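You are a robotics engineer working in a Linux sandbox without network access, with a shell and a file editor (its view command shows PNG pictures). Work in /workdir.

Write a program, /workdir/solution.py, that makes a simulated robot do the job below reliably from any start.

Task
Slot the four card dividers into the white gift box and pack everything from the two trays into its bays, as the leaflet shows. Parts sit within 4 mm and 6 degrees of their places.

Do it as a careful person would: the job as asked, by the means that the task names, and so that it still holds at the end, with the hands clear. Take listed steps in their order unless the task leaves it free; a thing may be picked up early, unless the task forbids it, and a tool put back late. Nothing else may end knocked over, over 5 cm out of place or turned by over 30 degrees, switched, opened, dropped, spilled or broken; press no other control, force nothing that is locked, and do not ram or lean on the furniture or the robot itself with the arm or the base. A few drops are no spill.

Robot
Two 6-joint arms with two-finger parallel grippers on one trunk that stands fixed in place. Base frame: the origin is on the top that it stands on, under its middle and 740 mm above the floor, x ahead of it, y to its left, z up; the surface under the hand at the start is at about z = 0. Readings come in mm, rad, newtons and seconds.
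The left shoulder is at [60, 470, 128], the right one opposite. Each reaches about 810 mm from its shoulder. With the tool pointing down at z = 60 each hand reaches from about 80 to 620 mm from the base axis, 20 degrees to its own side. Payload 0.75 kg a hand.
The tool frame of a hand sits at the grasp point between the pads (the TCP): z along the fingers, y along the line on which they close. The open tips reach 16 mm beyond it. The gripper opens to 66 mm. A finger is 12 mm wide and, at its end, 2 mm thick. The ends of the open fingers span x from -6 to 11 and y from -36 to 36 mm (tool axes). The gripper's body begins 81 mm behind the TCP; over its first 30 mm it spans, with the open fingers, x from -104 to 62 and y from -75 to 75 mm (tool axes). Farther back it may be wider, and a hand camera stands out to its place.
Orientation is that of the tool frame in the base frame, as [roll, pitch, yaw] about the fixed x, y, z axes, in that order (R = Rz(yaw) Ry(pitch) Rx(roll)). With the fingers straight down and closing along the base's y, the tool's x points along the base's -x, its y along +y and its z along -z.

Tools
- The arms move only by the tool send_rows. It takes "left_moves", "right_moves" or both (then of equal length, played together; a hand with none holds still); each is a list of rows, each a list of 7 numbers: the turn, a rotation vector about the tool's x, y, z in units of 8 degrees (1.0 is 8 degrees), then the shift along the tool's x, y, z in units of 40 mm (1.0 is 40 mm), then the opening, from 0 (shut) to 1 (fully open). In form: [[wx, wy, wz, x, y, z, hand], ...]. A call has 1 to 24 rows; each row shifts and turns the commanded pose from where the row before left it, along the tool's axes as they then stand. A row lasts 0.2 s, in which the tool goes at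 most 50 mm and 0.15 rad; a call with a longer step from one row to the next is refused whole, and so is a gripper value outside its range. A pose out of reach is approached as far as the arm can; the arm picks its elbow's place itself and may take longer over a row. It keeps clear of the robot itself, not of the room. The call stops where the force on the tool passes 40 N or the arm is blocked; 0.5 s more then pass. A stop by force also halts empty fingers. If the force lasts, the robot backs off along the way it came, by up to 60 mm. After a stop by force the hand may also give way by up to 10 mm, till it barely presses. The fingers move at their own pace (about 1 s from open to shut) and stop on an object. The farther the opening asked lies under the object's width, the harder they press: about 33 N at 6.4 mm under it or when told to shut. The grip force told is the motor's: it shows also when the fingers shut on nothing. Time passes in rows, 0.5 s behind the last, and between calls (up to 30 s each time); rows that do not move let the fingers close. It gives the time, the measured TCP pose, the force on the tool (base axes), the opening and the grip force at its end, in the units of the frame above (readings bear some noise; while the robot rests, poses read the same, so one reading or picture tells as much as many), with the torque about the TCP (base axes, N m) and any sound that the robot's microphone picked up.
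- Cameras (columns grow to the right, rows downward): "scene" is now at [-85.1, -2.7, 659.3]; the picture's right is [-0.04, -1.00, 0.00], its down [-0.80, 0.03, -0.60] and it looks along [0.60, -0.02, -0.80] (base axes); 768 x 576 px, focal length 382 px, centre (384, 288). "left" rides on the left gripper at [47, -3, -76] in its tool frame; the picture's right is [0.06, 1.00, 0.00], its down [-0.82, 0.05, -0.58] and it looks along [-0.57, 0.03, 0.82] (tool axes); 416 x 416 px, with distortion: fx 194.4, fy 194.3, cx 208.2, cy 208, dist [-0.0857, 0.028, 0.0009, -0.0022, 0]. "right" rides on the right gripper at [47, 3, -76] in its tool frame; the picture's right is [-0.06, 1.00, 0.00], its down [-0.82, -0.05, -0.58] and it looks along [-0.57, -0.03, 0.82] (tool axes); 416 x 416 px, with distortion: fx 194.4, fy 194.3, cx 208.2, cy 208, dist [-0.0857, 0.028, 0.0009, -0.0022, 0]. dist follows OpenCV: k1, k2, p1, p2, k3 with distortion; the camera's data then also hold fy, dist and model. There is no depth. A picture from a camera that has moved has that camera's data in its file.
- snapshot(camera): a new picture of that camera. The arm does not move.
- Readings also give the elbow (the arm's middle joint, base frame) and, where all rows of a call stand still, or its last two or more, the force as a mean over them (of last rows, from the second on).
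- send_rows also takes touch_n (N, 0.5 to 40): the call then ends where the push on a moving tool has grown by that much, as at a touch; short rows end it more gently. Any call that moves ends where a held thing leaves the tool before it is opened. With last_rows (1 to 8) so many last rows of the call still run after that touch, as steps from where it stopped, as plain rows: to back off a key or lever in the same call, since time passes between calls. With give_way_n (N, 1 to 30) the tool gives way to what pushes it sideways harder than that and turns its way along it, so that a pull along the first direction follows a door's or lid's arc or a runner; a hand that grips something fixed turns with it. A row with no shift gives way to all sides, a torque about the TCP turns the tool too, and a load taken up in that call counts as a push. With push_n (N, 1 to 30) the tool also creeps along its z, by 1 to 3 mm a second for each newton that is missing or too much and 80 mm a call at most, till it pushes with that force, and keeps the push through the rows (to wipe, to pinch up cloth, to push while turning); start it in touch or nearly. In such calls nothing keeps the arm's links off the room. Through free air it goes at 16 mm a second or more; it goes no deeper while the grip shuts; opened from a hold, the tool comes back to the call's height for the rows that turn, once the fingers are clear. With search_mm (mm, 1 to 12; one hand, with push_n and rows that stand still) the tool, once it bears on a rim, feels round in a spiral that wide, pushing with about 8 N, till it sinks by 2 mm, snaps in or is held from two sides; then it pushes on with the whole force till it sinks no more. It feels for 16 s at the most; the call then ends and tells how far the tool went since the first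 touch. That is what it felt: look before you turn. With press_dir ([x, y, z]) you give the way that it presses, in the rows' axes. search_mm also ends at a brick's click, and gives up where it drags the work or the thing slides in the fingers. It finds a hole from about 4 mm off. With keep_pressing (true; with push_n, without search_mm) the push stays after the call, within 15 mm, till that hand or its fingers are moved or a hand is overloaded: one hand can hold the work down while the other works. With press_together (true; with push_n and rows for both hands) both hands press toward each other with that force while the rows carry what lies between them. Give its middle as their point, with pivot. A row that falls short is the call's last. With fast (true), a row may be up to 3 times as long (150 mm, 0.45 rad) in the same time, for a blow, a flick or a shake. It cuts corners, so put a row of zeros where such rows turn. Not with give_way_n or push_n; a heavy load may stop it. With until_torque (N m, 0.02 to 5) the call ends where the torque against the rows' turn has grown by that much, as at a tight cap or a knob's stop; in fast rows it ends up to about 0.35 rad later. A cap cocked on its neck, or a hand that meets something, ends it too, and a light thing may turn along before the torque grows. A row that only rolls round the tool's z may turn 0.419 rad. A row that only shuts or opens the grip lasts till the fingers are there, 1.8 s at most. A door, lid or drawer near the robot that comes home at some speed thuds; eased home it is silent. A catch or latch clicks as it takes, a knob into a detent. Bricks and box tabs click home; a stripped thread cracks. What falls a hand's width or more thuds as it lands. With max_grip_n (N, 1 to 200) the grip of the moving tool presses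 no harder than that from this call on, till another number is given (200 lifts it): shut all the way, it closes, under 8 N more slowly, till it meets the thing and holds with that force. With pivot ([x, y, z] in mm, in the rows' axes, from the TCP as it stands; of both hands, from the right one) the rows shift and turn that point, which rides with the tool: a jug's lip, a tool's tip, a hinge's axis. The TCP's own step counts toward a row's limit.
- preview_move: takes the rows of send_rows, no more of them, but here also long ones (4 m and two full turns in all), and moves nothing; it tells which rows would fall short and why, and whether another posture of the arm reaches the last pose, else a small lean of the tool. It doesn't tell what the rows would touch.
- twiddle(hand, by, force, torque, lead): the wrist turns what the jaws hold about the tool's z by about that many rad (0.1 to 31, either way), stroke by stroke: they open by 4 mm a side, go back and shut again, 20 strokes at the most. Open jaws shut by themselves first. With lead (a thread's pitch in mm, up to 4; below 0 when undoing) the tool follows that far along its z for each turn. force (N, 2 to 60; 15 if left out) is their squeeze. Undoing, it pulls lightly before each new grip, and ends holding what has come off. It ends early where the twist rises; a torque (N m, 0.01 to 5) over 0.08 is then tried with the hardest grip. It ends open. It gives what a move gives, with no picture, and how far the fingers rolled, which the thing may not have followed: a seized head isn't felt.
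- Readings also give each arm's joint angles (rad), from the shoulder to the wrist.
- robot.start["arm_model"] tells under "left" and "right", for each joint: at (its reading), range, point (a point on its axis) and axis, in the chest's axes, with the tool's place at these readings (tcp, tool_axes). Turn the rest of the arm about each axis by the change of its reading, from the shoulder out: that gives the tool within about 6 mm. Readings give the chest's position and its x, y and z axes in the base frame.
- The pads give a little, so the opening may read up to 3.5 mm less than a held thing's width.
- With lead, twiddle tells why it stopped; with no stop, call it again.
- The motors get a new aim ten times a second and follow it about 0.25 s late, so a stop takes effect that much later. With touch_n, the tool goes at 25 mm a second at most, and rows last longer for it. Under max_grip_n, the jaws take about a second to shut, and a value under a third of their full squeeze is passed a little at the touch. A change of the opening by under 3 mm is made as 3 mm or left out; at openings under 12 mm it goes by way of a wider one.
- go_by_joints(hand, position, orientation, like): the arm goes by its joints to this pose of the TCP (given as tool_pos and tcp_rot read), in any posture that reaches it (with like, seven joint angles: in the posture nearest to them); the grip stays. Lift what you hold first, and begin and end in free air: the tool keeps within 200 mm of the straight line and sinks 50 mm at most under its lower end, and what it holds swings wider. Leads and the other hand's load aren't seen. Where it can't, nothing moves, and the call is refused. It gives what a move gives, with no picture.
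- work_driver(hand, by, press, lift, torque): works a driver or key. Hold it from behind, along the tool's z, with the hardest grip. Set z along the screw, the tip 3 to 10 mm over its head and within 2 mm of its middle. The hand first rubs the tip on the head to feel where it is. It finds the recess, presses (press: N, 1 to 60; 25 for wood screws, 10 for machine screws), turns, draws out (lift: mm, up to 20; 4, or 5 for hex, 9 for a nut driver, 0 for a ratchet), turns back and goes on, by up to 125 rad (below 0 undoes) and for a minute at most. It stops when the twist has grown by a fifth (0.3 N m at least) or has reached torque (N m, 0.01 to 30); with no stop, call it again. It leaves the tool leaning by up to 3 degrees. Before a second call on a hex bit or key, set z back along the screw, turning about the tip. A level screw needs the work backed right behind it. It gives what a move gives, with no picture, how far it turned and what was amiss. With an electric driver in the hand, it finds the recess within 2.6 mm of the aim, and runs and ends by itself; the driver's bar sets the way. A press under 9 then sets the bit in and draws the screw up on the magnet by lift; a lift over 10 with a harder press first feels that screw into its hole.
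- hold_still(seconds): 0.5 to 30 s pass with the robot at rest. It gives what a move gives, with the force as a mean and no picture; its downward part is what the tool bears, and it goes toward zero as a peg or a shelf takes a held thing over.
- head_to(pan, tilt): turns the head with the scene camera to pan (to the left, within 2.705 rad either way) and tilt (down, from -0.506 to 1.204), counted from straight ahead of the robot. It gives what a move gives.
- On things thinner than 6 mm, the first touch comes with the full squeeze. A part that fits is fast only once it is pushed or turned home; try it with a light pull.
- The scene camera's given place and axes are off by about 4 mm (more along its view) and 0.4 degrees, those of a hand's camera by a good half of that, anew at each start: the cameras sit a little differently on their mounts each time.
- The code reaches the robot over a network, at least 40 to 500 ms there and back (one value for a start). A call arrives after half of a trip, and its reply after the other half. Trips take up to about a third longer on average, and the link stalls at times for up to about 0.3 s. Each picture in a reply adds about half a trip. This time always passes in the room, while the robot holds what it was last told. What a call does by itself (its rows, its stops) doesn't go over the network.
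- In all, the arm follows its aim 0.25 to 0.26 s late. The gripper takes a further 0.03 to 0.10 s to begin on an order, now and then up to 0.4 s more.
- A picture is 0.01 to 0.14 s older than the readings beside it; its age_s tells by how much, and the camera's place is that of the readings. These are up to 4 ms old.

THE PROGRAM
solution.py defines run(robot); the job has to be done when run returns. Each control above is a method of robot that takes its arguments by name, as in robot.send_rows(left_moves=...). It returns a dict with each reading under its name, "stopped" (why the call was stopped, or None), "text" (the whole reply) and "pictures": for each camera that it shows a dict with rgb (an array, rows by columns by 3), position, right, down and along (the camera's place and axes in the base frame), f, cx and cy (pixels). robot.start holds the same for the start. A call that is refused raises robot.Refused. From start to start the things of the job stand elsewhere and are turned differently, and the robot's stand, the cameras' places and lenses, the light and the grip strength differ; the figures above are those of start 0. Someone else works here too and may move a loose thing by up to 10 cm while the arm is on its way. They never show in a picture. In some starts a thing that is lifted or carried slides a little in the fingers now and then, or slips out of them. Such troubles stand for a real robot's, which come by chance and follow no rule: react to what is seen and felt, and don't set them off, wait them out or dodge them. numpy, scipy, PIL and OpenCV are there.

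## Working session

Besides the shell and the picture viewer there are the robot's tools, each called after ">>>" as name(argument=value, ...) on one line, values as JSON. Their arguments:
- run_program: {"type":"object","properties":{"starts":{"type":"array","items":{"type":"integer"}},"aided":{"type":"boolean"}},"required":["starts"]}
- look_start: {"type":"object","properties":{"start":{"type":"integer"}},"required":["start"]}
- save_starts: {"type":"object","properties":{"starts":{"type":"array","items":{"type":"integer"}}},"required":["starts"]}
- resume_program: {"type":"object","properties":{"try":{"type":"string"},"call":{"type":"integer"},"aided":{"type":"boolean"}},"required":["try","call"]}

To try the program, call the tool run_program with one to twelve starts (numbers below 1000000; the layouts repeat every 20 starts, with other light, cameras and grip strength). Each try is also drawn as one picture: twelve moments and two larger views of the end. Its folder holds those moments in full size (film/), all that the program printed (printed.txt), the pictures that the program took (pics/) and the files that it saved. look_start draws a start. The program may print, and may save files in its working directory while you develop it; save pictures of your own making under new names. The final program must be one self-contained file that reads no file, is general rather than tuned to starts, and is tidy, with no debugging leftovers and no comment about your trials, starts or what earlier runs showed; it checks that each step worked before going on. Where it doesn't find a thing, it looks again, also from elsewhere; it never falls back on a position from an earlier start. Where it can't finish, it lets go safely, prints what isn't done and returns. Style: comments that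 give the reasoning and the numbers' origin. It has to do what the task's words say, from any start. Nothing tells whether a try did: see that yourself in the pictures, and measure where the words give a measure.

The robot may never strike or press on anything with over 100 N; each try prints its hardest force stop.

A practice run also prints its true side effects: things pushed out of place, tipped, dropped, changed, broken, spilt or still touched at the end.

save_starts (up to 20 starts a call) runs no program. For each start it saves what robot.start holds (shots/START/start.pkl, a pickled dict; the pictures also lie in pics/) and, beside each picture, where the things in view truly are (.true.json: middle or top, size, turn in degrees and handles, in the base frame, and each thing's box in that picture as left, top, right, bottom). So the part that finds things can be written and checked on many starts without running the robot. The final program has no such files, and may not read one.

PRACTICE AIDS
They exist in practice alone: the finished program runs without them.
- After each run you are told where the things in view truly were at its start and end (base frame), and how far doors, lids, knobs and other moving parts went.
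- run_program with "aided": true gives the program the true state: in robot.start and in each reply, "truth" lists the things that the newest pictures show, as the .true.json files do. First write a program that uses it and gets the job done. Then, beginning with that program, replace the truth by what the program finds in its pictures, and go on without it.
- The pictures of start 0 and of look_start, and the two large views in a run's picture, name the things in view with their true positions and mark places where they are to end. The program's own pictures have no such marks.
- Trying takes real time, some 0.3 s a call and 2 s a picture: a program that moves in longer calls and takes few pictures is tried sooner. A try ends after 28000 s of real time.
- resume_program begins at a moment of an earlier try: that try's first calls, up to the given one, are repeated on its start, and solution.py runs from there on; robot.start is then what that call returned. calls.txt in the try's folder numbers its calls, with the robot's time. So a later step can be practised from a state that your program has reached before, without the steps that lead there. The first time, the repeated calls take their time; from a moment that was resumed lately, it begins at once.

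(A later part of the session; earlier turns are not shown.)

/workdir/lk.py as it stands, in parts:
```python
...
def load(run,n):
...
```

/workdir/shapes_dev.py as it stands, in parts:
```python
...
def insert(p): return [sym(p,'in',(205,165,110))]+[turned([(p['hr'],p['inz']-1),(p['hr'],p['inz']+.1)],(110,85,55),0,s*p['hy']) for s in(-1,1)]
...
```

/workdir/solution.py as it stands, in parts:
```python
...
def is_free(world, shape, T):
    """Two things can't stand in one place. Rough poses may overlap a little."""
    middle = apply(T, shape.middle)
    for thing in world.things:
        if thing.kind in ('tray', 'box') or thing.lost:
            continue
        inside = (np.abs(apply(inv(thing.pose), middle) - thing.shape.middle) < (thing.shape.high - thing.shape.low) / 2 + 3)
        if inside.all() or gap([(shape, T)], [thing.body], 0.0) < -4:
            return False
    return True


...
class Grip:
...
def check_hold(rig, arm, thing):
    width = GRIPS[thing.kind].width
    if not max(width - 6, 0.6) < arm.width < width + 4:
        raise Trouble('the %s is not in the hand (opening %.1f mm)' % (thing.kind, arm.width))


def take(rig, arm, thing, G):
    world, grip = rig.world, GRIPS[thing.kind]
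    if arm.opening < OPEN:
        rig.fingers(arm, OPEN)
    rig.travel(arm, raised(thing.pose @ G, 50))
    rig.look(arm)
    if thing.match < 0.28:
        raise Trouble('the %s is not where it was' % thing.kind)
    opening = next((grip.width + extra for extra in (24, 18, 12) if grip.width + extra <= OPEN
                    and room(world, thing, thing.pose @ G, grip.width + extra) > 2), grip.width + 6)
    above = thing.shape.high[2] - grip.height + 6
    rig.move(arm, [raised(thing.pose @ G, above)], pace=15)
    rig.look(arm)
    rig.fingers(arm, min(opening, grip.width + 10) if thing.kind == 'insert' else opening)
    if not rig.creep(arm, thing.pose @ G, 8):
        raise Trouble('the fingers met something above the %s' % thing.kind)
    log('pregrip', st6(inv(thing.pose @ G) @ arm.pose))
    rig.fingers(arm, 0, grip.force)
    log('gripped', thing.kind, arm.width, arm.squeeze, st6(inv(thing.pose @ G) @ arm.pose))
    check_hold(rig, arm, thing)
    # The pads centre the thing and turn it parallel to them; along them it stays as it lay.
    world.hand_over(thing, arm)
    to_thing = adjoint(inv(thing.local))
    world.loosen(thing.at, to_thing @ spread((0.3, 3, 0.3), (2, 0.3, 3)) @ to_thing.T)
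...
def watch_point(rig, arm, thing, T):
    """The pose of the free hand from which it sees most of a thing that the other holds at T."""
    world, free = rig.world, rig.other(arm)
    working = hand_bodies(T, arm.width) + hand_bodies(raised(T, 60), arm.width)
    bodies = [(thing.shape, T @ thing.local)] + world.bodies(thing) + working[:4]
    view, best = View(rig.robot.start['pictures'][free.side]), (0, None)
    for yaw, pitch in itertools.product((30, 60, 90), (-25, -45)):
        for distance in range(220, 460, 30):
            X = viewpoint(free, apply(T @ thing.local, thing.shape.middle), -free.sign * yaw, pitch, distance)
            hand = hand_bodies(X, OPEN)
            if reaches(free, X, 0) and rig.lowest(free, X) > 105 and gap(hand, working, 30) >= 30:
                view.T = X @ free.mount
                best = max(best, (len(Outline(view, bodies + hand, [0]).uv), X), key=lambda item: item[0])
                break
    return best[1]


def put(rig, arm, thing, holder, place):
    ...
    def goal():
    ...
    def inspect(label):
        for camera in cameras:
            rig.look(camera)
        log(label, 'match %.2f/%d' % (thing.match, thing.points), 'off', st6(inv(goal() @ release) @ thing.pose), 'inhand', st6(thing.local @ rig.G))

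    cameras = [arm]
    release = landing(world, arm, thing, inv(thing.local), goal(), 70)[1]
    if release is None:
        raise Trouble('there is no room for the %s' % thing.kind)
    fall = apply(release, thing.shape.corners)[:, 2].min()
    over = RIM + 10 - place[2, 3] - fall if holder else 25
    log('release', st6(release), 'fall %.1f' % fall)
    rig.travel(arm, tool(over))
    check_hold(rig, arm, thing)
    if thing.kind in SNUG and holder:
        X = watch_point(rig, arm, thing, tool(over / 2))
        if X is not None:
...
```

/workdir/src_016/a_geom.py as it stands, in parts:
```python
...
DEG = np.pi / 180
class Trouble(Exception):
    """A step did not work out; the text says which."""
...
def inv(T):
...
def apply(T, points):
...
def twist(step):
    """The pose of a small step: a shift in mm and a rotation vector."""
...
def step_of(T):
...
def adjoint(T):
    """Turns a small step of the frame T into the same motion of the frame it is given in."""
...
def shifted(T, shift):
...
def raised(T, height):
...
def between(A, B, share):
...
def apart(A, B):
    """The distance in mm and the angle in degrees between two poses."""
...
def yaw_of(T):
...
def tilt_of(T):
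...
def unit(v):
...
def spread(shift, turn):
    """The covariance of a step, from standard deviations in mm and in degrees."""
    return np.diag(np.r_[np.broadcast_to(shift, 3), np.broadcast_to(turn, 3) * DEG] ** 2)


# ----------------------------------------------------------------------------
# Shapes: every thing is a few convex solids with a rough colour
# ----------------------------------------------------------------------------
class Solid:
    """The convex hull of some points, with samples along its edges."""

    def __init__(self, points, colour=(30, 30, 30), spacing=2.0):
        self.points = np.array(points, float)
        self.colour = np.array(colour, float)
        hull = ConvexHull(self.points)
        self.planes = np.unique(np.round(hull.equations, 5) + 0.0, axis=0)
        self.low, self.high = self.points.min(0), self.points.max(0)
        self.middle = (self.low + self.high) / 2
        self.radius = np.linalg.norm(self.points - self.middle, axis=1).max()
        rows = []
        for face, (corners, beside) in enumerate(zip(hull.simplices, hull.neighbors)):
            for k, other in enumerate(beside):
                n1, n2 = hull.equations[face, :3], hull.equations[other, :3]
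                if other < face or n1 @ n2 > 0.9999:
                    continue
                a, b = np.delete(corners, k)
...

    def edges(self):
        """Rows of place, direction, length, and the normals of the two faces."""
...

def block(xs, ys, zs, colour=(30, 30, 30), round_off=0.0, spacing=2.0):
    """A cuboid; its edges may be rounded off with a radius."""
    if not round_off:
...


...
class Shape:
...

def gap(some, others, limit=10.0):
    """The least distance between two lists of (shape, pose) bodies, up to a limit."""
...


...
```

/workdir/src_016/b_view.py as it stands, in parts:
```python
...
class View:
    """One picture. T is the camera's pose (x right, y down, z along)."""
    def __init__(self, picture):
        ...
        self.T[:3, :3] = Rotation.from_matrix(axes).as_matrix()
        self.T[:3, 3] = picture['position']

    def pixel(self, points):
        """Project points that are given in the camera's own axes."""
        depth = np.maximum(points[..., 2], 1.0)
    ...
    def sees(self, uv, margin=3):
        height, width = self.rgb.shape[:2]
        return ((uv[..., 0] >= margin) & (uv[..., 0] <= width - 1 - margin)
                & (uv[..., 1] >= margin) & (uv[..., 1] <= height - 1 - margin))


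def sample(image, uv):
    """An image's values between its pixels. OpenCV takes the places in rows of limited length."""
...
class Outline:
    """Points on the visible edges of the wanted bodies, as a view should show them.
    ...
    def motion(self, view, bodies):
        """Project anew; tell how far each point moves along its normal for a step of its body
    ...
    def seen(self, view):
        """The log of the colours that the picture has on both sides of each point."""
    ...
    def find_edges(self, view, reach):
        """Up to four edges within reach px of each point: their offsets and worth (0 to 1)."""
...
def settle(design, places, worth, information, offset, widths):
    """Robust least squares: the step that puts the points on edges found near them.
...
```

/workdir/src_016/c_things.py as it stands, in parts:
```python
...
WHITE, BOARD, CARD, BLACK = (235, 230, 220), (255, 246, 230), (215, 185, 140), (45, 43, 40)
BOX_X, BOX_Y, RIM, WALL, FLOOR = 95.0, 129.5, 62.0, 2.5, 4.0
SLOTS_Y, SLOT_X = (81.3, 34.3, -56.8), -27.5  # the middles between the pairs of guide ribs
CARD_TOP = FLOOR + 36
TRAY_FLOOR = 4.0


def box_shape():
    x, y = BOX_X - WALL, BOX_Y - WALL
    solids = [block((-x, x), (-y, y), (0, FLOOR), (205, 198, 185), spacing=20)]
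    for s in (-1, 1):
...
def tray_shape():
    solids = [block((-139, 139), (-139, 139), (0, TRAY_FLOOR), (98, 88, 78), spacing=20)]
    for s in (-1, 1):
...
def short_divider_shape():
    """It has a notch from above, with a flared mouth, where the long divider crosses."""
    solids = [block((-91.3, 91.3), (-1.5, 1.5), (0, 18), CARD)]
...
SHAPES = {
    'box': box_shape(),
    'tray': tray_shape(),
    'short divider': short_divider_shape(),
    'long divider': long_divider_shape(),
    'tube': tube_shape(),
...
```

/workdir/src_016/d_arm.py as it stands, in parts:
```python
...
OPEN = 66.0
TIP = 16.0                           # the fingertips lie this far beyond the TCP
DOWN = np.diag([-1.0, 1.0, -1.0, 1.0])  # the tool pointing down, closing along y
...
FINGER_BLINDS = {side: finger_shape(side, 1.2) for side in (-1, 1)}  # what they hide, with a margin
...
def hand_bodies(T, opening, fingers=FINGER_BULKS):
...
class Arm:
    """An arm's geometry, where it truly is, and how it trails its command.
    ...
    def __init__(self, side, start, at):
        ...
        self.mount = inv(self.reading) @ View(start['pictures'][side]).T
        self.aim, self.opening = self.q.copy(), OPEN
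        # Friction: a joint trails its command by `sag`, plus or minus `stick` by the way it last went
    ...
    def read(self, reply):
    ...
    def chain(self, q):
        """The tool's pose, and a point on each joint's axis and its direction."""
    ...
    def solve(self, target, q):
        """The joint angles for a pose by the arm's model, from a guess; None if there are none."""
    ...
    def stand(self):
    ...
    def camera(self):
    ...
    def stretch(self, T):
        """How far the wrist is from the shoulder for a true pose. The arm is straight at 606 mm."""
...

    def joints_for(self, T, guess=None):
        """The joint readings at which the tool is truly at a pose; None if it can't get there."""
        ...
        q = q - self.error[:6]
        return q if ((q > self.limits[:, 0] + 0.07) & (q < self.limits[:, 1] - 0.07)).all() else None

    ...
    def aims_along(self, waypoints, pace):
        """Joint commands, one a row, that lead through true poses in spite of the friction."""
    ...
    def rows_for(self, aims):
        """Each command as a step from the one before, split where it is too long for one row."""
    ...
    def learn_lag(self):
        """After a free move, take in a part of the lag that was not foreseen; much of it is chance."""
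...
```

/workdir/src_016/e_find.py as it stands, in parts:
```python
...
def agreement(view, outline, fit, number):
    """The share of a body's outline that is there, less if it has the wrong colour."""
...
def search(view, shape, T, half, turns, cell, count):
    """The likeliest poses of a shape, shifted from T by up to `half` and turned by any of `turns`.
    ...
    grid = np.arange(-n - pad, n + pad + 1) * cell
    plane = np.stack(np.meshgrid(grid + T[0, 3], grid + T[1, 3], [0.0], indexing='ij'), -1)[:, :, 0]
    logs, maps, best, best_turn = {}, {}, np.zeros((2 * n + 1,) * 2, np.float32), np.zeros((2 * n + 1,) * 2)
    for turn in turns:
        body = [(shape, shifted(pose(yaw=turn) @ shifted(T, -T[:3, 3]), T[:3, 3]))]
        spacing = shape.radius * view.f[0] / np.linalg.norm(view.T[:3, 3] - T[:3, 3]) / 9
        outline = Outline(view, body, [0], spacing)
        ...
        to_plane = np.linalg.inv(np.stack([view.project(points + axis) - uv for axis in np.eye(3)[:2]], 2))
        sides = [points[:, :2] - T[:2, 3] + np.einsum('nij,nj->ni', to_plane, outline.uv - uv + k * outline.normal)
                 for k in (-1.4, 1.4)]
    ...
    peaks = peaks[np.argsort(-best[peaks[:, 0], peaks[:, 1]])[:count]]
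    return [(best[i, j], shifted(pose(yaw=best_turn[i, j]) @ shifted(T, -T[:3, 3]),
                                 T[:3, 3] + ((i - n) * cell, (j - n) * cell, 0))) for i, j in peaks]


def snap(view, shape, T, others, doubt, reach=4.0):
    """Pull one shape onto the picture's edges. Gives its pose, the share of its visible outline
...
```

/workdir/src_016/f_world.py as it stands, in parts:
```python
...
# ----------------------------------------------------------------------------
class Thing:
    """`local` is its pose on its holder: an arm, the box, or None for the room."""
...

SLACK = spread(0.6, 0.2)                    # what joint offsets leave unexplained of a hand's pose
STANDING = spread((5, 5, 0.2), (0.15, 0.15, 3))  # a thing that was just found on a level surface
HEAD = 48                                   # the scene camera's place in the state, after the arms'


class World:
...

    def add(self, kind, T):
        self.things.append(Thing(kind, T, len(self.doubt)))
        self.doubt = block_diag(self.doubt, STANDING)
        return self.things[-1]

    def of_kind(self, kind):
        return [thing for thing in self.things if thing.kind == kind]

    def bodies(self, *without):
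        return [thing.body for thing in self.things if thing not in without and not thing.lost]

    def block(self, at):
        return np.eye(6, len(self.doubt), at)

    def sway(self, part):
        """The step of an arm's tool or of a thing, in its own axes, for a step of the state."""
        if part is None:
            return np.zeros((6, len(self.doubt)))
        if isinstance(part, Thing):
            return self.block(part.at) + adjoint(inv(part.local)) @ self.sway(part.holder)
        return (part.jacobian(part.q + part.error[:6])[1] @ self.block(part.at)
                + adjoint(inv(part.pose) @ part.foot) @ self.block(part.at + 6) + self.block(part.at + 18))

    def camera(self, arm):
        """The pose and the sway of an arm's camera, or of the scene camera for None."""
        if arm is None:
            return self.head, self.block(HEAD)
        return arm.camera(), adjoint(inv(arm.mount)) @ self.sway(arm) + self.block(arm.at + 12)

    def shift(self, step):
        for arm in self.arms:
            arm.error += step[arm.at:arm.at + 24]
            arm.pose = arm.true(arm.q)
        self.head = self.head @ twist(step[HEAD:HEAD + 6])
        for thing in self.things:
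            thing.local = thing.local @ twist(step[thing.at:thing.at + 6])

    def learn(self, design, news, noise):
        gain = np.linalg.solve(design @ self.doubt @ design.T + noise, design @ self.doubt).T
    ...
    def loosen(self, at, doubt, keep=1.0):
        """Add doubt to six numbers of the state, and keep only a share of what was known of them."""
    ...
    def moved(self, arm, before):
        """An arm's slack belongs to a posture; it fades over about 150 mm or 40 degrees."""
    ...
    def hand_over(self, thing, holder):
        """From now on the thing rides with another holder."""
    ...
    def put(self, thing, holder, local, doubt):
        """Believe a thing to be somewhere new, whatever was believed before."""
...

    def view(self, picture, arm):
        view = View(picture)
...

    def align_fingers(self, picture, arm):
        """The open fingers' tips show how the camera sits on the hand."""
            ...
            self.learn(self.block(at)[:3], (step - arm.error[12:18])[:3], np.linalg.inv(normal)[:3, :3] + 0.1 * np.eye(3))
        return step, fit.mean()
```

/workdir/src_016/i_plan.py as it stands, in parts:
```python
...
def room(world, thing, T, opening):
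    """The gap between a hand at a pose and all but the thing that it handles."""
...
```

View /workdir/v/a.png

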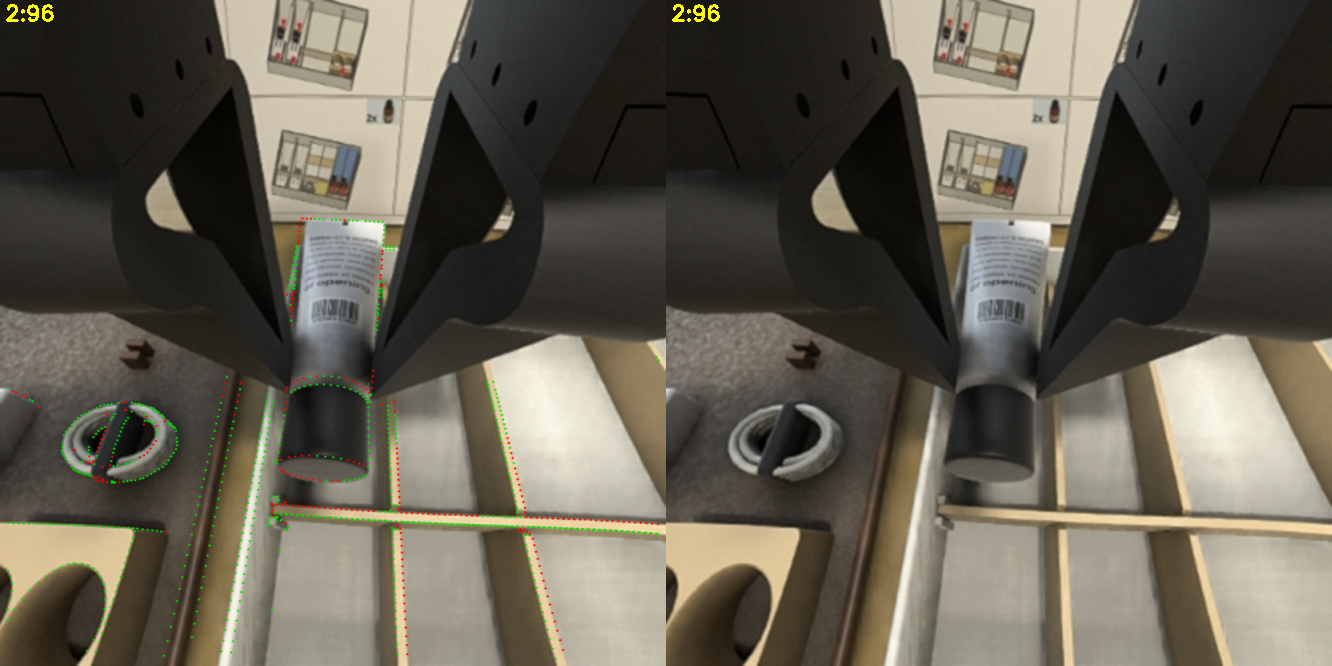

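```bash
cd /workdir && python3 - <<'E'
import re
def sub(f,a,b,n=1):
    s=open(f).read(); assert s.count(a)>=1,(f,a); open(f,'w').write(s.replace(a,b) if n==0 else s.replace(a,b,n))
# geometry
sub('src/a_geom.py','''    return np.diag(np.r_[np.broadcast_to(shift, 3), np.broadcast_to(turn, 3) * DEG] ** 2)
''','''    return np.diag(np.r_[np.broadcast_to(shift, 3), np.broadcast_to(turn, 3) * DEG] ** 2)


def seen_from(T, frame, doubt):
    """The covariance of a step of T, from that of a frame that moves with it."""
    change = adjoint(inv(T) @ frame)
    return change @ doubt @ change.T


def turned_by(T, yaw):
    """A pose turned about the vertical through its origin."""
    return shifted(pose(yaw=yaw) @ shifted(T, -T[:3, 3]), T[:3, 3])
''')
sub('src/a_geom.py','''def gap(some''','''def joined(bodies):
    """One shape from several (shape, pose) bodies."""
    return Shape([Solid(apply(T, solid.points), solid.colour, solid.spacing) for shape, T in bodies
                  for solid in shape.solids])


def lowest(shape, T):
    return apply(T, shape.corners)[:, 2].min()


def gap(some''')
sub('src/a_geom.py','''        self.colour = np.array(colour, float)
''','''        self.colour, self.spacing = np.array(colour, float), spacing
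''')
sub('src/b_view.py','''        self.T[:3, 3] = picture['position']
''','''        self.T[:3, 3] = picture['position']
        # Only the hands' cameras distort, and the gripper's body may cover their last rows.
        self.size = np.array(self.rgb.shape[1::-1]) * (1, 0.87 if self.dist.any() else 1)
''')
sub('src/b_view.py','''        height, width = self.rgb.shape[:2]
        return ((uv[..., 0] >= margin) & (uv[..., 0] <= width - 1 - margin)
                & (uv[..., 1] >= margin) & (uv[..., 1] <= height - 1 - margin))
''','''        return ((uv >= margin) & (uv <= self.size - 1 - margin)).all(-1)
''')
sub('src/c_things.py','TRAY_FLOOR = 4.0\n','')
sub('src/c_things.py','(0, TRAY_FLOOR)','(0, FLOOR)')
sub('src/c_things.py',"BOX_X, BOX_Y, RIM, WALL, FLOOR = 95.0, 129.5, 62.0, 2.5, 4.0","BOX_X, BOX_Y, RIM, WALL = 95.0, 129.5, 62.0, 2.5\nFLOOR = 4.0                                   # of the box and of the trays")
sub('src/d_arm.py','''    def joints_for(self, T, guess=None):''','''    def joints_for(self, T, guess=None, margin=0.05):''')
sub('src/d_arm.py','''(q > self.limits[:, 0] + 0.07) & (q < self.limits[:, 1] - 0.07)''','''(q > self.limits[:, 0] + margin) & (q < self.limits[:, 1] - margin)''')
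sub('src/e_find.py','''        body = [(shape, shifted(pose(yaw=turn) @ shifted(T, -T[:3, 3]), T[:3, 3]))]''','''        body = [(shape, turned_by(T, turn))]''')
sub('src/e_find.py','''    return [(best[i, j], shifted(pose(yaw=best_turn[i, j]) @ shifted(T, -T[:3, 3]),
                                 T[:3, 3] + ((i - n) * cell, (j - n) * cell, 0))) for i, j in peaks]
''','''    return [(best[i, j], shifted(turned_by(T, best_turn[i, j]), ((i - n) * cell, (j - n) * cell, 0))) for i, j in peaks]


def hunt(view, outline, bodies, frame, doubt):
    """The step of a frame that best lays an outline, moving with it, on the picture's edges.

    Many steps within the doubt are tried; each round closes in on the best ones with less blur.
    """
    points, to_camera = apply(inv(frame), outline.points(bodies)), inv(view.T) @ frame
    random, mean, cloud = np.random.default_rng(0), np.zeros(6), 1.5 * doubt
    for blur, count in ((4.0, 4000), (3.0, 1000), (2.0, 600), (1.3, 600)):
        log = np.log(cv2.GaussianBlur(view.smooth, (0, 0), blur / 2))
        steps = random.multivariate_normal(mean, cloud, count)
        turns = Rotation.from_rotvec(-steps[:, 3:]).as_matrix()
        uv = view.pixel(apply(to_camera, points @ turns + steps[:, None, :3]))
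        change = sample(log, uv + blur * outline.normal) - sample(log, uv - blur * outline.normal)
        score = np.clip((change * outline.change).sum(2) / np.maximum(outline.contrast, 0.3), -0.6, 0.6)
        score = (score * view.sees(uv)).mean(1) - 0.001 * (steps @ np.linalg.inv(doubt) * steps).sum(1)
        best = steps[np.argsort(-score)[:12]]
        mean, cloud = best[:4].mean(0), 1.5 * np.cov(best.T) + 0.03 * cloud
    return mean
''')
# world
f='src/f_world.py';s=open(f).read()
a=s.index('class Thing:');b=s.index('SLACK =')
s=s[:a]+'''class Place:
    """A pose, `local`, on a holder: an arm, a thing, or None for the room."""

    def __init__(self, holder, local):
        self.holder, self.local = holder, local

    @property
    def pose(self):
        return self.local if self.holder is None else self.holder.pose @ self.local


class Thing(Place):
    def __init__(self, kind, at):
        super().__init__(None, np.eye(4))
        self.kind, self.shape, self.at = kind, SHAPES[kind], at
        self.match, self.points = 1.0, 0  # how the last picture agreed, and on how many points
        self.lost, self.grip = False, None

    @property
    def body(self):
        return self.shape, self.pose

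    @property
    def middle(self):
        return apply(self.pose, self.shape.middle)

    def rides_on(self, other):
        return self is other or (isinstance(self.holder, Thing) and self.holder.rides_on(other))

    def disagrees(self, least):
        return self.points > 25 and self.match < least


def resting(shape, T, shift, turn, rise=0.1, tilt=0.1):
    """The doubt about a shape that can shift and turn on a level surface, but hardly rise or tilt."""
    return seen_from(T, pose(*apply(T, shape.middle)), spread((shift, shift, rise), (tilt, tilt, turn)))


def in_fingers(thing, slide, swivel):
    """The doubt about a held thing, which can only slide and swivel in the plane of the pads."""
    return seen_from(thing.local, np.eye(4), spread((slide, slide / 20, slide), (swivel / 20, swivel, swivel / 20)))


'''+s[b:]
s=s.replace('''SLACK = spread(0.6, 0.2)                    # what joint offsets leave unexplained of a hand's pose
STANDING = spread((5, 5, 0.2), (0.15, 0.15, 3))  # a thing that was just found on a level surface
HEAD = 48                                   # the scene camera's place in the state, after the arms'
''','''SLACK = spread(0.6, 0.2)  # what joint offsets leave unexplained of a hand's pose
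HEAD = 48                 # the scene camera's place in the state, after the arms'
FURNITURE = ('box', 'tray')
''')
a=s.index('    def add(self');b=s.index('    def block(')
s=s[:a]+'''    def add(self, kind, T):
        thing = Thing(kind, len(self.doubt))
        self.doubt = block_diag(self.doubt, np.zeros((6, 6)))
        self.stand(thing, T, resting(thing.shape, T, 5, 3, 0.2, 0.15))
        self.things.append(thing)

    def of_kind(self, *kinds):
        return [thing for thing in self.things if thing.kind in kinds]

    @property
    def box(self):
        return self.of_kind('box')[0]

    def known(self, *without):
        """The things whose places are known, but for some and for what rides on those."""
        without = [*without, *(thing for thing in self.things if thing.lost)]
        return [thing for thing in self.things if not any(thing.rides_on(other) for other in without)]

    def bodies(self, *without):
        return [thing.body for thing in self.known(*without)]

    def ground(self, point):
        """The tray or the box that lies under a point, if any."""
        for thing in self.known():
            if thing.kind in FURNITURE and (np.abs(apply(inv(thing.pose), point)) < thing.shape.high)[:2].all():
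                return thing
        return None

    def is_free(self, shape, T, *without):
        """Two things can't stand in one place. Rough poses may overlap a little."""
        for thing in self.known(*without):
            offset = np.abs(apply(inv(thing.pose) @ T, shape.middle) - thing.shape.middle)
            if thing.kind not in FURNITURE and ((offset < (thing.shape.high - thing.shape.low) / 2 + 3).all()
                                                or gap([(shape, T)], [thing.body], 0.0) < -4):
                return False
        return True

'''+s[b:]
a=s.index('    def view(self')
s=s[:a]+'''    def stand(self, thing, T, doubt):
        """Believe a thing to rest at a pose, and to ride with what lies under it."""
        holder = None if thing.kind in FURNITURE else self.ground(apply(T, thing.shape.middle))
        self.put(thing, holder, T if holder is None else inv(holder.pose) @ T, doubt)

    def view(self, picture, arm):
        view = View(picture)
        view.T, view.tint = self.camera(arm)[0], self.tints.get(arm, np.zeros(3))
        return view

    def blinds(self):
        return [body for arm in self.arms for body in arm.bodies(FINGER_BLINDS)]

    def rough_step(self, view, arm, things):
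        """Where a camera's pose is much in doubt, the step of the state that brings it near."""
        bodies = [thing.body for thing in things] + self.blinds()
        sway = self.camera(arm)[1]
        doubt = sway @ self.doubt @ sway.T + spread(3, 0.2)
        step = hunt(view, Outline(view, bodies, range(len(things)), 9.0), bodies, view.T, doubt)
        return self.doubt @ sway.T @ np.linalg.solve(doubt, -step)

    def fit(self, view, arm, things, rough):
        """Fit the state to the edges of some things, and note how each of them agrees.

        Gives the step that was made and the doubt that is left.
        """
        information, total = np.linalg.inv(self.doubt), np.zeros(len(self.doubt))
        if rough:
            total = self.rough_step(view, arm, things)
            self.shift(total)
        view.fit = 0.0
        for thing in things:
            thing.match, thing.points = 0.0, 0
        for limit in (9, 6, 4, 3) if rough else (12, 6, 3):
            view.T, camera_sway = self.camera(arm)
            bodies = [thing.body for thing in things] + self.blinds()
            outline = Outline(view, bodies, range(len(things)))
            if len(outline.uv) < 10:
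                return total, self.doubt
            of_body, of_camera = outline.motion(view, bodies)
            design = of_camera @ camera_sway
            for number, thing in enumerate(things):
                design[outline.body == number] += of_body[outline.body == number] @ self.sway(thing)
            reach = np.clip(1.5 + 2.5 * np.sqrt((design @ self.doubt * design).sum(1)), 2, limit)
            widths = [np.maximum(0.7, reach * share) for share in (0.5, 0.4, 0.3, 0.22)]
            step, normal, fit = settle(design, *outline.find_edges(view, reach), information, -total, widths)
            self.shift(step)
            total = total + step
        view.T, view.fit = self.camera(arm)[0], fit.mean()
        outline.motion(view, [thing.body for thing in things] + self.blinds())
        light = outline.colours.min(2) > np.log(60)
        if light.any() and view.fit > 0.45:
            view.tint = view.tint + 0.7 * np.median((outline.seen(view) - outline.colours)[light], axis=0)
        for number in np.unique(outline.body):
            things[number].match = agreement(view, outline, fit, number)
            things[number].points = (outline.body == number).sum()
        doubt = np.linalg.inv(normal)
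        return total, (doubt + doubt.T) / 2

    def look(self, picture, arm, rough=False):
        """Learn from one picture. A thing that plainly isn't there is left out, lest it mislead."""
        things = self.known()
        for thing in things:
            # No shape is exact, so many pictures must not add up to certainty.
            self.loosen(thing.at, spread((0.1, 0.1, 0.02), (0.02, 0.02, 0.05)))
        self.loosen(HEAD if arm is None else arm.at + 18, spread(0.1, 0.03))
        view = self.view(picture, arm)
        step, doubt = self.fit(view, arm, things, rough)
        there = [thing for thing in things if not thing.disagrees(0.35 if thing.kind in FURNITURE else 0.2)]
        if 0 < len(there) < len(things) and not rough:
            self.shift(-step)
            view = self.view(picture, arm)
            doubt = self.fit(view, arm, there, rough)[1]
        self.doubt, self.tints[arm] = doubt, view.tint
        return view

    def chase(self, view, thing, doubt):
        """Seek a thing within a wide doubt. If another pose agrees clearly better, believe that."""
        others = self.bodies(thing) + self.blinds()
        outline = Outline(view, [thing.body] + others, [0], 4.0)
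        if len(outline.uv) < 15:
            return False
        T = thing.pose @ twist(hunt(view, outline, [thing.body] + others, thing.pose, doubt))
        T, match, _ = snap(view, thing.shape, T, others, doubt / 9)
        if match < max(0.35, thing.match + 0.12) or not self.is_free(thing.shape, T, thing):
            return False
        thing.local = thing.local @ inv(thing.pose) @ T
        self.loosen(thing.at, doubt / 16)
        return True

'''+s[s.index('    def align_fingers'):]
s=s.replace("        return step, fit.mean()\n","")
open(f,'w').write(s)
E
cat > src/g_rig.py <<'E'


# ----------------------------------------------------------------------------
# Moving and looking
# ----------------------------------------------------------------------------
FINGERTIPS = np.array([(x, y, TIP) for x in (-6, 9) for y in (-15, 15)], float)
CLEAR = 118.0  # the height at which things travel: 30 mm over the bottles, the tallest things here


def within_reach(arm, T):
    """A pose, drawn in toward the shoulder as far as needed."""
    inward = unit(np.r_[arm.points[1, :2] - T[:2, 3], 0])
    while arm.stretch(T) > 588 and np.linalg.norm(arm.points[1, :2] - T[:2, 3]) > 100:
        T = shifted(T, 3 * inward)
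    return T


class Rig:
    def __init__(self, robot):
        self.robot, self.world = robot, World(robot.start)
        self.arms = self.world.arms

    def other(self, arm):
        return self.arms[arm is self.arms[0]]

    def held(self, arm):
        return next((thing for thing in self.world.things if thing.holder is arm), None)

    def call(self, control, **arguments):
        try:
            reply = getattr(self.robot, control)(**arguments)
        except self.robot.Refused as refusal:
            raise Trouble('%s was refused: %s' % (control, refusal))
        for arm in self.arms:
            before = arm.pose
            arm.read(reply)
            self.world.moved(arm, before)
        return reply

    def anchor(self, arm):
        """Rows go on from the last command, which a stop leaves unknown. This gives a known one."""
        T = raised(arm.reading, 6)
        self.call('go_by_joints', hand=arm.side, position=T[:3, 3].tolist(),
                  orientation=Rotation.from_matrix(T[:3, :3]).as_euler('xyz').tolist(),
                  like=np.insert(arm.q, 2, 0).tolist())
        arm.aim = arm.solve(T, arm.q)
        arm.heading[:] = 0

    def send(self, arm, aims, **options):
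        """Play joint commands. Two still rows at the end let the joints come to rest."""
        if arm.aim is None:
            self.anchor(arm)
        rows = [[*map(float, row), arm.opening / OPEN] for row in arm.rows_for(aims) + [[0] * 6] * 2]
        last, arm.aim = arm.aim, None
        for first in range(0, len(rows), 24):
            reply = self.call('send_rows', **{arm.side + '_moves': rows[first:first + 24]}, **options)
            if reply['stopped']:
                raise Trouble('the %s arm was stopped: %s' % (arm.side, reply['stopped']))
        arm.aim = last

    def move(self, arm, waypoints, pace=40.0):
        """Through true poses, at a pace in mm a row."""
        self.send(arm, arm.aims_along(waypoints, pace))
        arm.learn_lag()

    def creep(self, arm, T, step=6.0):
        """Go down to a pose in short steps, correcting on the way. Tells how far above it the hand stays.

        Corrections that ride on a steady descent hold the line to about 0.4 mm. The hand is soft, so
        it meets things with a few newtons only; two steps in a row that fall well short show that.
        """
        poor = 0
        for _ in range(int(abs(arm.pose[2, 3] - T[2, 3]) / step) + 5):
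            left = arm.pose[2, 3] - T[2, 3]
            height = left * (1 - 1 / np.ceil(left / step - 0.2)) if left > step else 0.0
            self.move(arm, [raised(T, height)], pace=step / 2.5)
            short = arm.pose[2, 3] - T[2, 3] - height
            poor = poor + 1 if short > (left - height) * 0.6 else 0
            if poor == 2 or (height == 0 and short < 1.0):
                break
        return arm.pose[2, 3] - T[2, 3]

    def fingers(self, arm, opening, force=None):
        arm.opening = min(opening, OPEN)
        self.send(arm, [], **({} if force is None else {'max_grip_n': force}))

    def extremes(self, arm):
        """The fingertips and the corners of what they hold, in the tool's axes."""
        thing = self.held(arm)
        return FINGERTIPS if thing is None else np.r_[FINGERTIPS, apply(thing.local, thing.shape.corners)]

    def above(self, arm, T, height):
        """A pose, raised if need be till the hand and its load are all above a height."""
        return within_reach(arm, raised(T, max(0.0, height - apply(T, self.extremes(arm))[:, 2].min())))

    def travel(self, arm, T):
        """Up, across at a clear height, and down to a pose."""
        self.move(arm, [self.above(arm, X, CLEAR) for X in (arm.pose, T)] + [T])

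    def park(self, arm):
        """Beside its tray, where the hand hides nothing from the scene camera."""
        T = pose(300, arm.sign * 500, 230) @ DOWN
        if apart(arm.pose, T)[0] > 30:
            self.travel(arm, T)

    def picture(self, arm):
        name = 'scene' if arm is None else arm.side
        return self.call('snapshot', camera=name)['pictures'][name]

    def look(self, arm):
        return self.world.look(self.picture(arm), arm)

    def follow(self, arm, thing, doubt):
        """Look, and pick up a thing's trail if it has shifted within a doubt."""
        picture = self.picture(arm)
        view = self.world.look(picture, arm)
        if self.world.chase(view, thing, doubt):
            view = self.world.look(picture, arm)
        return view
E
python3 - <<'E'
import pickle
d=pickle.load(open('/workdir/shots/0/start.pkl','rb'));print([k for k in d])
E
grep -n "snapshot" runs/015_start2/calls.txt | head -2; sed -n 1,6p runs/015_start2/calls.txt | cut -c1-200
```

```text
['stopped', 'text', 't', 'left_tool_pos', 'left_tcp_rot', 'left_wrist_force', 'left_moment', 'left_gripper_width', 'left_gripper_force', 'left_joint angles', 'left_elbow', 'right_tool_pos', 'right_tcp_rot', 'right_wrist_force', 'right_moment', 'right_gripper_width', 'right_gripper_force', 'right_joint angles', 'right_elbow', 'chest position', 'chest axes', 'head pan, tilt', 'pictures', 'arm_model']
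5:5 9.5 s snapshot
7:7 18.6 s snapshot
1 0.9 s go_by_joints
2 4.6 s send_rows
3 5.6 s go_by_joints
4 9.3 s send_rows
5 9.5 s snapshot
6 18.3 s send_rows
```

```bash
cd /workdir && python3 - <<'E'
def sub(f,a,b):
    s=open(f).read(); assert s.count(a)==1,(f,a,s.count(a)); open(f,'w').write(s.replace(a,b))
sub('src/g_rig.py','''        T = raised(arm.reading, 6)
        self.call(''','''        aim = arm.solve(raised(arm.reading, 5), arm.q) + arm.sag
        T = arm.chain(aim)[0]
        self.call(''')
sub('src/g_rig.py','''        arm.aim = arm.solve(T, arm.q)
        arm.heading[:] = 0
''','''        arm.aim, arm.heading = aim, np.zeros(6)
''')
sub('src/g_rig.py','''    def send(self, arm, aims, **options):
        """Play joint commands. Two still rows at the end let the joints come to rest."""
        if arm.aim is None:
            self.anchor(arm)
''','''    def send(self, arm, waypoints, pace=40.0, **options):
        """Through true poses, at a pace in mm a row. Two still rows at the end let the joints come to rest."""
        if arm.aim is None:
            self.anchor(arm)
        aims = arm.aims_along(waypoints, pace)
''')
sub('src/g_rig.py','''        """Through true poses, at a pace in mm a row."""
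        self.send(arm, arm.aims_along(waypoints, pace))
''','''        self.send(arm, waypoints, pace)
''')
sub('src/d_arm.py','self.aim, self.opening = self.q.copy(), OPEN','self.aim, self.opening = None, OPEN  # what was last commanded: joint angles (None: unknown) and mm')
sub('src/a_geom.py','''def turned_by(T, yaw):
    """A pose turned about the vertical through its origin."""
    return shifted(pose(yaw=yaw) @ shifted(T, -T[:3, 3]), T[:3, 3])
''','''def about(point, turn):
    """The motion that turns about a point."""
    return pose(*point) @ turn @ inv(pose(*point))
''')
f='src/e_find.py'
sub(f,'''    plane = np.stack(np.meshgrid(grid + T[0, 3], grid + T[1, 3], [0.0], indexing='ij'), -1)[:, :, 0]''','''    middle = apply(T, shape.middle)
    plane = np.stack(np.meshgrid(grid + middle[0], grid + middle[1], [0.0], indexing='ij'), -1)[:, :, 0]''')
sub(f,'[(shape, turned_by(T, turn))]','[(shape, about(middle, pose(yaw=turn)) @ T)]')
sub(f,'np.linalg.norm(view.T[:3, 3] - T[:3, 3]) / 9','np.linalg.norm(view.T[:3, 3] - middle) / 9')
sub(f,'points[:, :2] - T[:2, 3] +','points[:, :2] - middle[:2] +')
sub(f,'''    return [(best[i, j], shifted(turned_by(T, best_turn[i, j]), ((i - n) * cell, (j - n) * cell, 0))) for i, j in peaks]''',
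'''    return [(best[i, j], pose((i - n) * cell, (j - n) * cell) @ about(middle, pose(yaw=best_turn[i, j])) @ T)
            for i, j in peaks]''')
sub('src/f_world.py','''        for thing in self.known(*without):
            offset = np.abs(apply(inv(thing.pose) @ T, shape.middle) - thing.shape.middle)
            if thing.kind not in FURNITURE and ((offset < (thing.shape.high - thing.shape.low) / 2 + 3).all()
                                                or gap([(shape, T)], [thing.body], 0.0) < -4):
                return False
''','''        for thing in self.known(*without):
            if thing.kind in FURNITURE or (thing.kind == 'insert' and shape.is_round):
                continue
            offset = np.abs(apply(inv(thing.pose) @ T, shape.middle) - thing.shape.middle)
            if (offset < (thing.shape.high - thing.shape.low) / 2 + 3).all() or gap([(shape, T)], [thing.body], 0) < -4:
                return False
''')
E
cat > src/h_survey.py <<'E'


# ----------------------------------------------------------------------------
# Taking stock, and finding again what has moved
# ----------------------------------------------------------------------------
# How many there are of each small thing, and how it is turned on its tray.
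KIT = {'tube': (2, 0), 'charger': (2, 0), 'insert': (1, 0), 'dental kit': (1, 0), 'comb': (1, 0),
       'cotton buds': (1, 0), 'cable': (1, 90), 'tea': (1, 90), 'towel': (2, 0), 'battery': (2, 0), 'bottle': (2, 0)}
# The dividers stand in a rack, 32 mm apart. One looks like the next, so they are sought together.
RACK = [('long divider', pose())] + [('short divider', pose(-32.3 * k, yaw=-90)) for k in (1, 2, 3)]
RACK_SHAPE = joined([(SHAPES[kind], T) for kind, T in RACK])
# Tall things may topple: the axes of theirs that can then point up.
TOPPLED = {'battery': [(0, 1, 0), (0, -1, 0), (1, 0, 0), (-1, 0, 0)], 'bottle': [(0, 1, 0)],
           'short divider': [(0, 1, 0), (0, -1, 0)], 'long divider': [(1, 0, 0), (-1, 0, 0)]}


def level(world, shape, T):
    """The height of the surface under a shape: a tray's floor, the box's, or the table."""
    return 0.0 if world.ground(apply(T, shape.middle)) is None else FLOOR


def laid(world, shape, T, up):
    """The pose nearest to T in which a shape rests with a given axis of its own pointing up."""
    axis = T[:3, :3] @ up
    turn = unit(np.cross(axis, (0, 0, 1))) * np.arccos(np.clip(axis[2], -1, 1))
    T = about(apply(T, shape.middle), twist(np.r_[0, 0, 0, turn])) @ T
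    return raised(T, level(world, shape, T) - (T[2, 3] if up[2] else lowest(shape, T)))


def sightings(world, view, shape, T, half, turn, count):
    """Scored poses of a shape within `half` mm and `turn` degrees of T, the best first."""
    step = 360.0 if shape.is_round and tilt_of(T) < 45 else min(12.0, 200 / shape.radius)
    turns = np.arange(-int(turn / step), int(turn / step) + 1) * step
    others, found = world.bodies() + world.blinds(), []
    for score, X in search(view, shape, T, half, turns, 4 if shape.radius > 160 else 2, count):
        X = raised(X, level(world, shape, X) - level(world, shape, T))
        X, match, points = snap(view, shape, X, others, resting(shape, X, 4, 3))
        if match > 0.4 and points > 20:
            found.append((match + 0.5 * score, X))
    return sorted(found, key=lambda item: -item[0])


def missing(world):
    wanted = dict({kind: count for kind, (count, _) in KIT.items()}, **{'long divider': 1, 'box': 1, 'tray': 2})
    return [kind for kind, count in wanted.items() if len(world.of_kind(kind)) < count]


def find_furniture(world, view):
    """The box in the middle and a tray on either side of it."""
    for kind, y in (('box', -40), ('tray', 290), ('tray', -350)):
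        if not any(abs(thing.pose[1, 3] - y) < 160 for thing in world.of_kind(kind)):
            for _, T in sightings(world, view, SHAPES[kind], pose(330, y), 160, 25, 3)[:1]:
                world.add(kind, laid(world, SHAPES[kind], T, (0, 0, 1)))


def find_kit(world, view, trays, turn):
    """Look for all that is missing on and around trays. The surest sighting takes its place first."""
    found = []
    for tray, kind in itertools.product(trays, missing(world)):
        floor = pose(*tray.pose[:2, 3], FLOOR, yaw_of(tray.pose))
        if kind == 'long divider':
            found += [(score + 0.2, kind, T) for score, T in sightings(world, view, RACK_SHAPE, floor, 140, turn, 4)]
        elif kind in KIT:
            count, yaw = KIT[kind]
            found += [(score, kind, T) for score, T in
                      sightings(world, view, SHAPES[kind], floor @ pose(yaw=yaw), 140, turn, count + 3)]
    for score, kind, T in sorted(found, key=lambda item: -item[0]):
        parts = RACK if kind == 'long divider' else [(kind, pose())]
        if score > 0.7 and kind in missing(world) and all(world.is_free(SHAPES[k], T @ X) for k, X in parts):
            for k, X in parts:
                world.add(k, T @ X)


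def viewpoint(arm, target, yaw, pitch, distance, roll=0.0):
    """A tool pose from which the hand's camera has a target in the open part of its picture."""
    T = pose(0, 0, 0, yaw, pitch, roll) @ DOWN
    camera = T @ arm.mount
    ray = camera[:3, :3] @ unit(np.array([0, -0.3, 1]))
    return within_reach(arm, shifted(T, target - distance * ray - camera[:3, 3]))


def close_views(rig, point):
    """Views of a point from the nearer free hand, from one side after another."""
    for arm in sorted(rig.arms, key=lambda arm: (rig.held(arm) is not None, -arm.sign * point[1]))[:1]:
        for yaw, pitch in ((0, -10), (-70, -10), (-30, -30)):
            rig.travel(arm, viewpoint(arm, point, arm.sign * yaw, pitch, 260))
            yield rig.look(arm)


def calibrate(rig, arm):
    """Pictures of the known things from different postures teach the arm's errors."""
    world = rig.world
    box = world.box.pose[:3, 3]
    tray = max((thing.pose[:3, 3] for thing in world.of_kind('tray')), key=lambda place: arm.sign * place[1])
    agreed = 0
    for share, yaw, pitch, roll, distance in ((0.3, -20, 0, 0, 330), (0, 20, -15, 0, 270), (0, -80, 0, 0, 270),
                                              (1, -80, -25, 0, 290), (1, -35, -10, -15, 270), (1, 0, -15, 0, 260)):
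        rig.travel(arm, viewpoint(arm, tray + share * (box - tray), arm.sign * yaw, pitch, distance, arm.sign * roll))
        picture = rig.picture(arm)
        if agreed < 3:
            world.align_fingers(picture, arm)
        agreed += world.look(picture, arm, rough=agreed < 2).fit > 0.6
    if agreed < 4:
        raise Trouble("the %s hand's pictures do not agree with the scene" % arm.side)


def take_stock(rig):
    """Find everything, first with the scene camera and then, for what is missing, from the hands."""
    world = rig.world
    for arm in rig.arms:
        rig.park(arm)
    for turn in (12, 45):
        if missing(world):
            picture = rig.picture(None)
            find_furniture(world, world.view(picture, None))
            find_kit(world, world.look(picture, None), world.of_kind('tray'), turn)
            world.look(picture, None)
    if set(FURNITURE) & set(missing(world)):
        raise Trouble('the box and both trays were not found')
    for arm in rig.arms:
        calibrate(rig, arm)
        rig.park(arm)
    for tray in world.of_kind('tray'):
        for view in close_views(rig, tray.pose[:3, 3]) if missing(world) else ():
            find_kit(world, view, [tray], 45)
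    review(rig)


def seek(world, view, thing, half=120):
    """Look for a thing around where it last was, standing or toppled. Tells whether it was found."""
    was_lost, thing.lost, found = thing.lost, True, []
    load = [other for other in world.things if other.rides_on(thing) and not other.lost]
    shape = joined([(part.shape, inv(thing.pose) @ part.pose) for part in [thing] + load]) if load else thing.shape
    for up in [(0, 0, 1)] + TOPPLED.get(thing.kind, []):
        T = laid(world, shape, thing.pose, up)
        turn = 30 if thing.kind in FURNITURE else 180 if shape.is_round else 90
        # A thing falls over toward a side, and that takes a quarter turn.
        if shape.is_round or apart(T, thing.pose)[1] < 120:
            found += [(score, X) for score, X in sightings(world, view, shape, T, half, turn, 6)
                      if score > 0.7 and (thing.kind in FURNITURE or world.is_free(shape, X))]
    thing.lost = was_lost
    if found:
        T = max(found, key=lambda item: item[0])[1]
        flat = (0.1, 0.1) if thing.kind in FURNITURE else (1, 2)
        world.stand(thing, T, resting(shape, T, 3, 2, *flat))
    return bool(found)


def review(rig):
    """Check what is believed against the scene camera, and seek what has moved or is lost."""
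    world = rig.world
    for arm in rig.arms:
        rig.park(arm)
    picture = rig.picture(None)
    view = world.look(picture, None)
    for thing in world.things:
        # What is in the box is mostly hidden from here, so a poor match says little about it.
        plain = thing is world.box or not (thing.rides_on(world.box) or thing.holder in rig.arms)
        if thing.lost or (plain and thing.disagrees(0.6 if thing.kind in FURNITURE else 0.35)):
            if seek(world, view, thing) or (thing.lost and seek(world, view, thing, 260)):
                view = world.look(picture, None)
    for thing in world.things:
        if thing.lost and not any(seek(world, view, thing) for view in close_views(rig, thing.middle * (1, 1, 0))):
            raise Trouble('the %s cannot be found' % thing.kind)
E
cat > src/i_plan.py <<'E'


# ----------------------------------------------------------------------------
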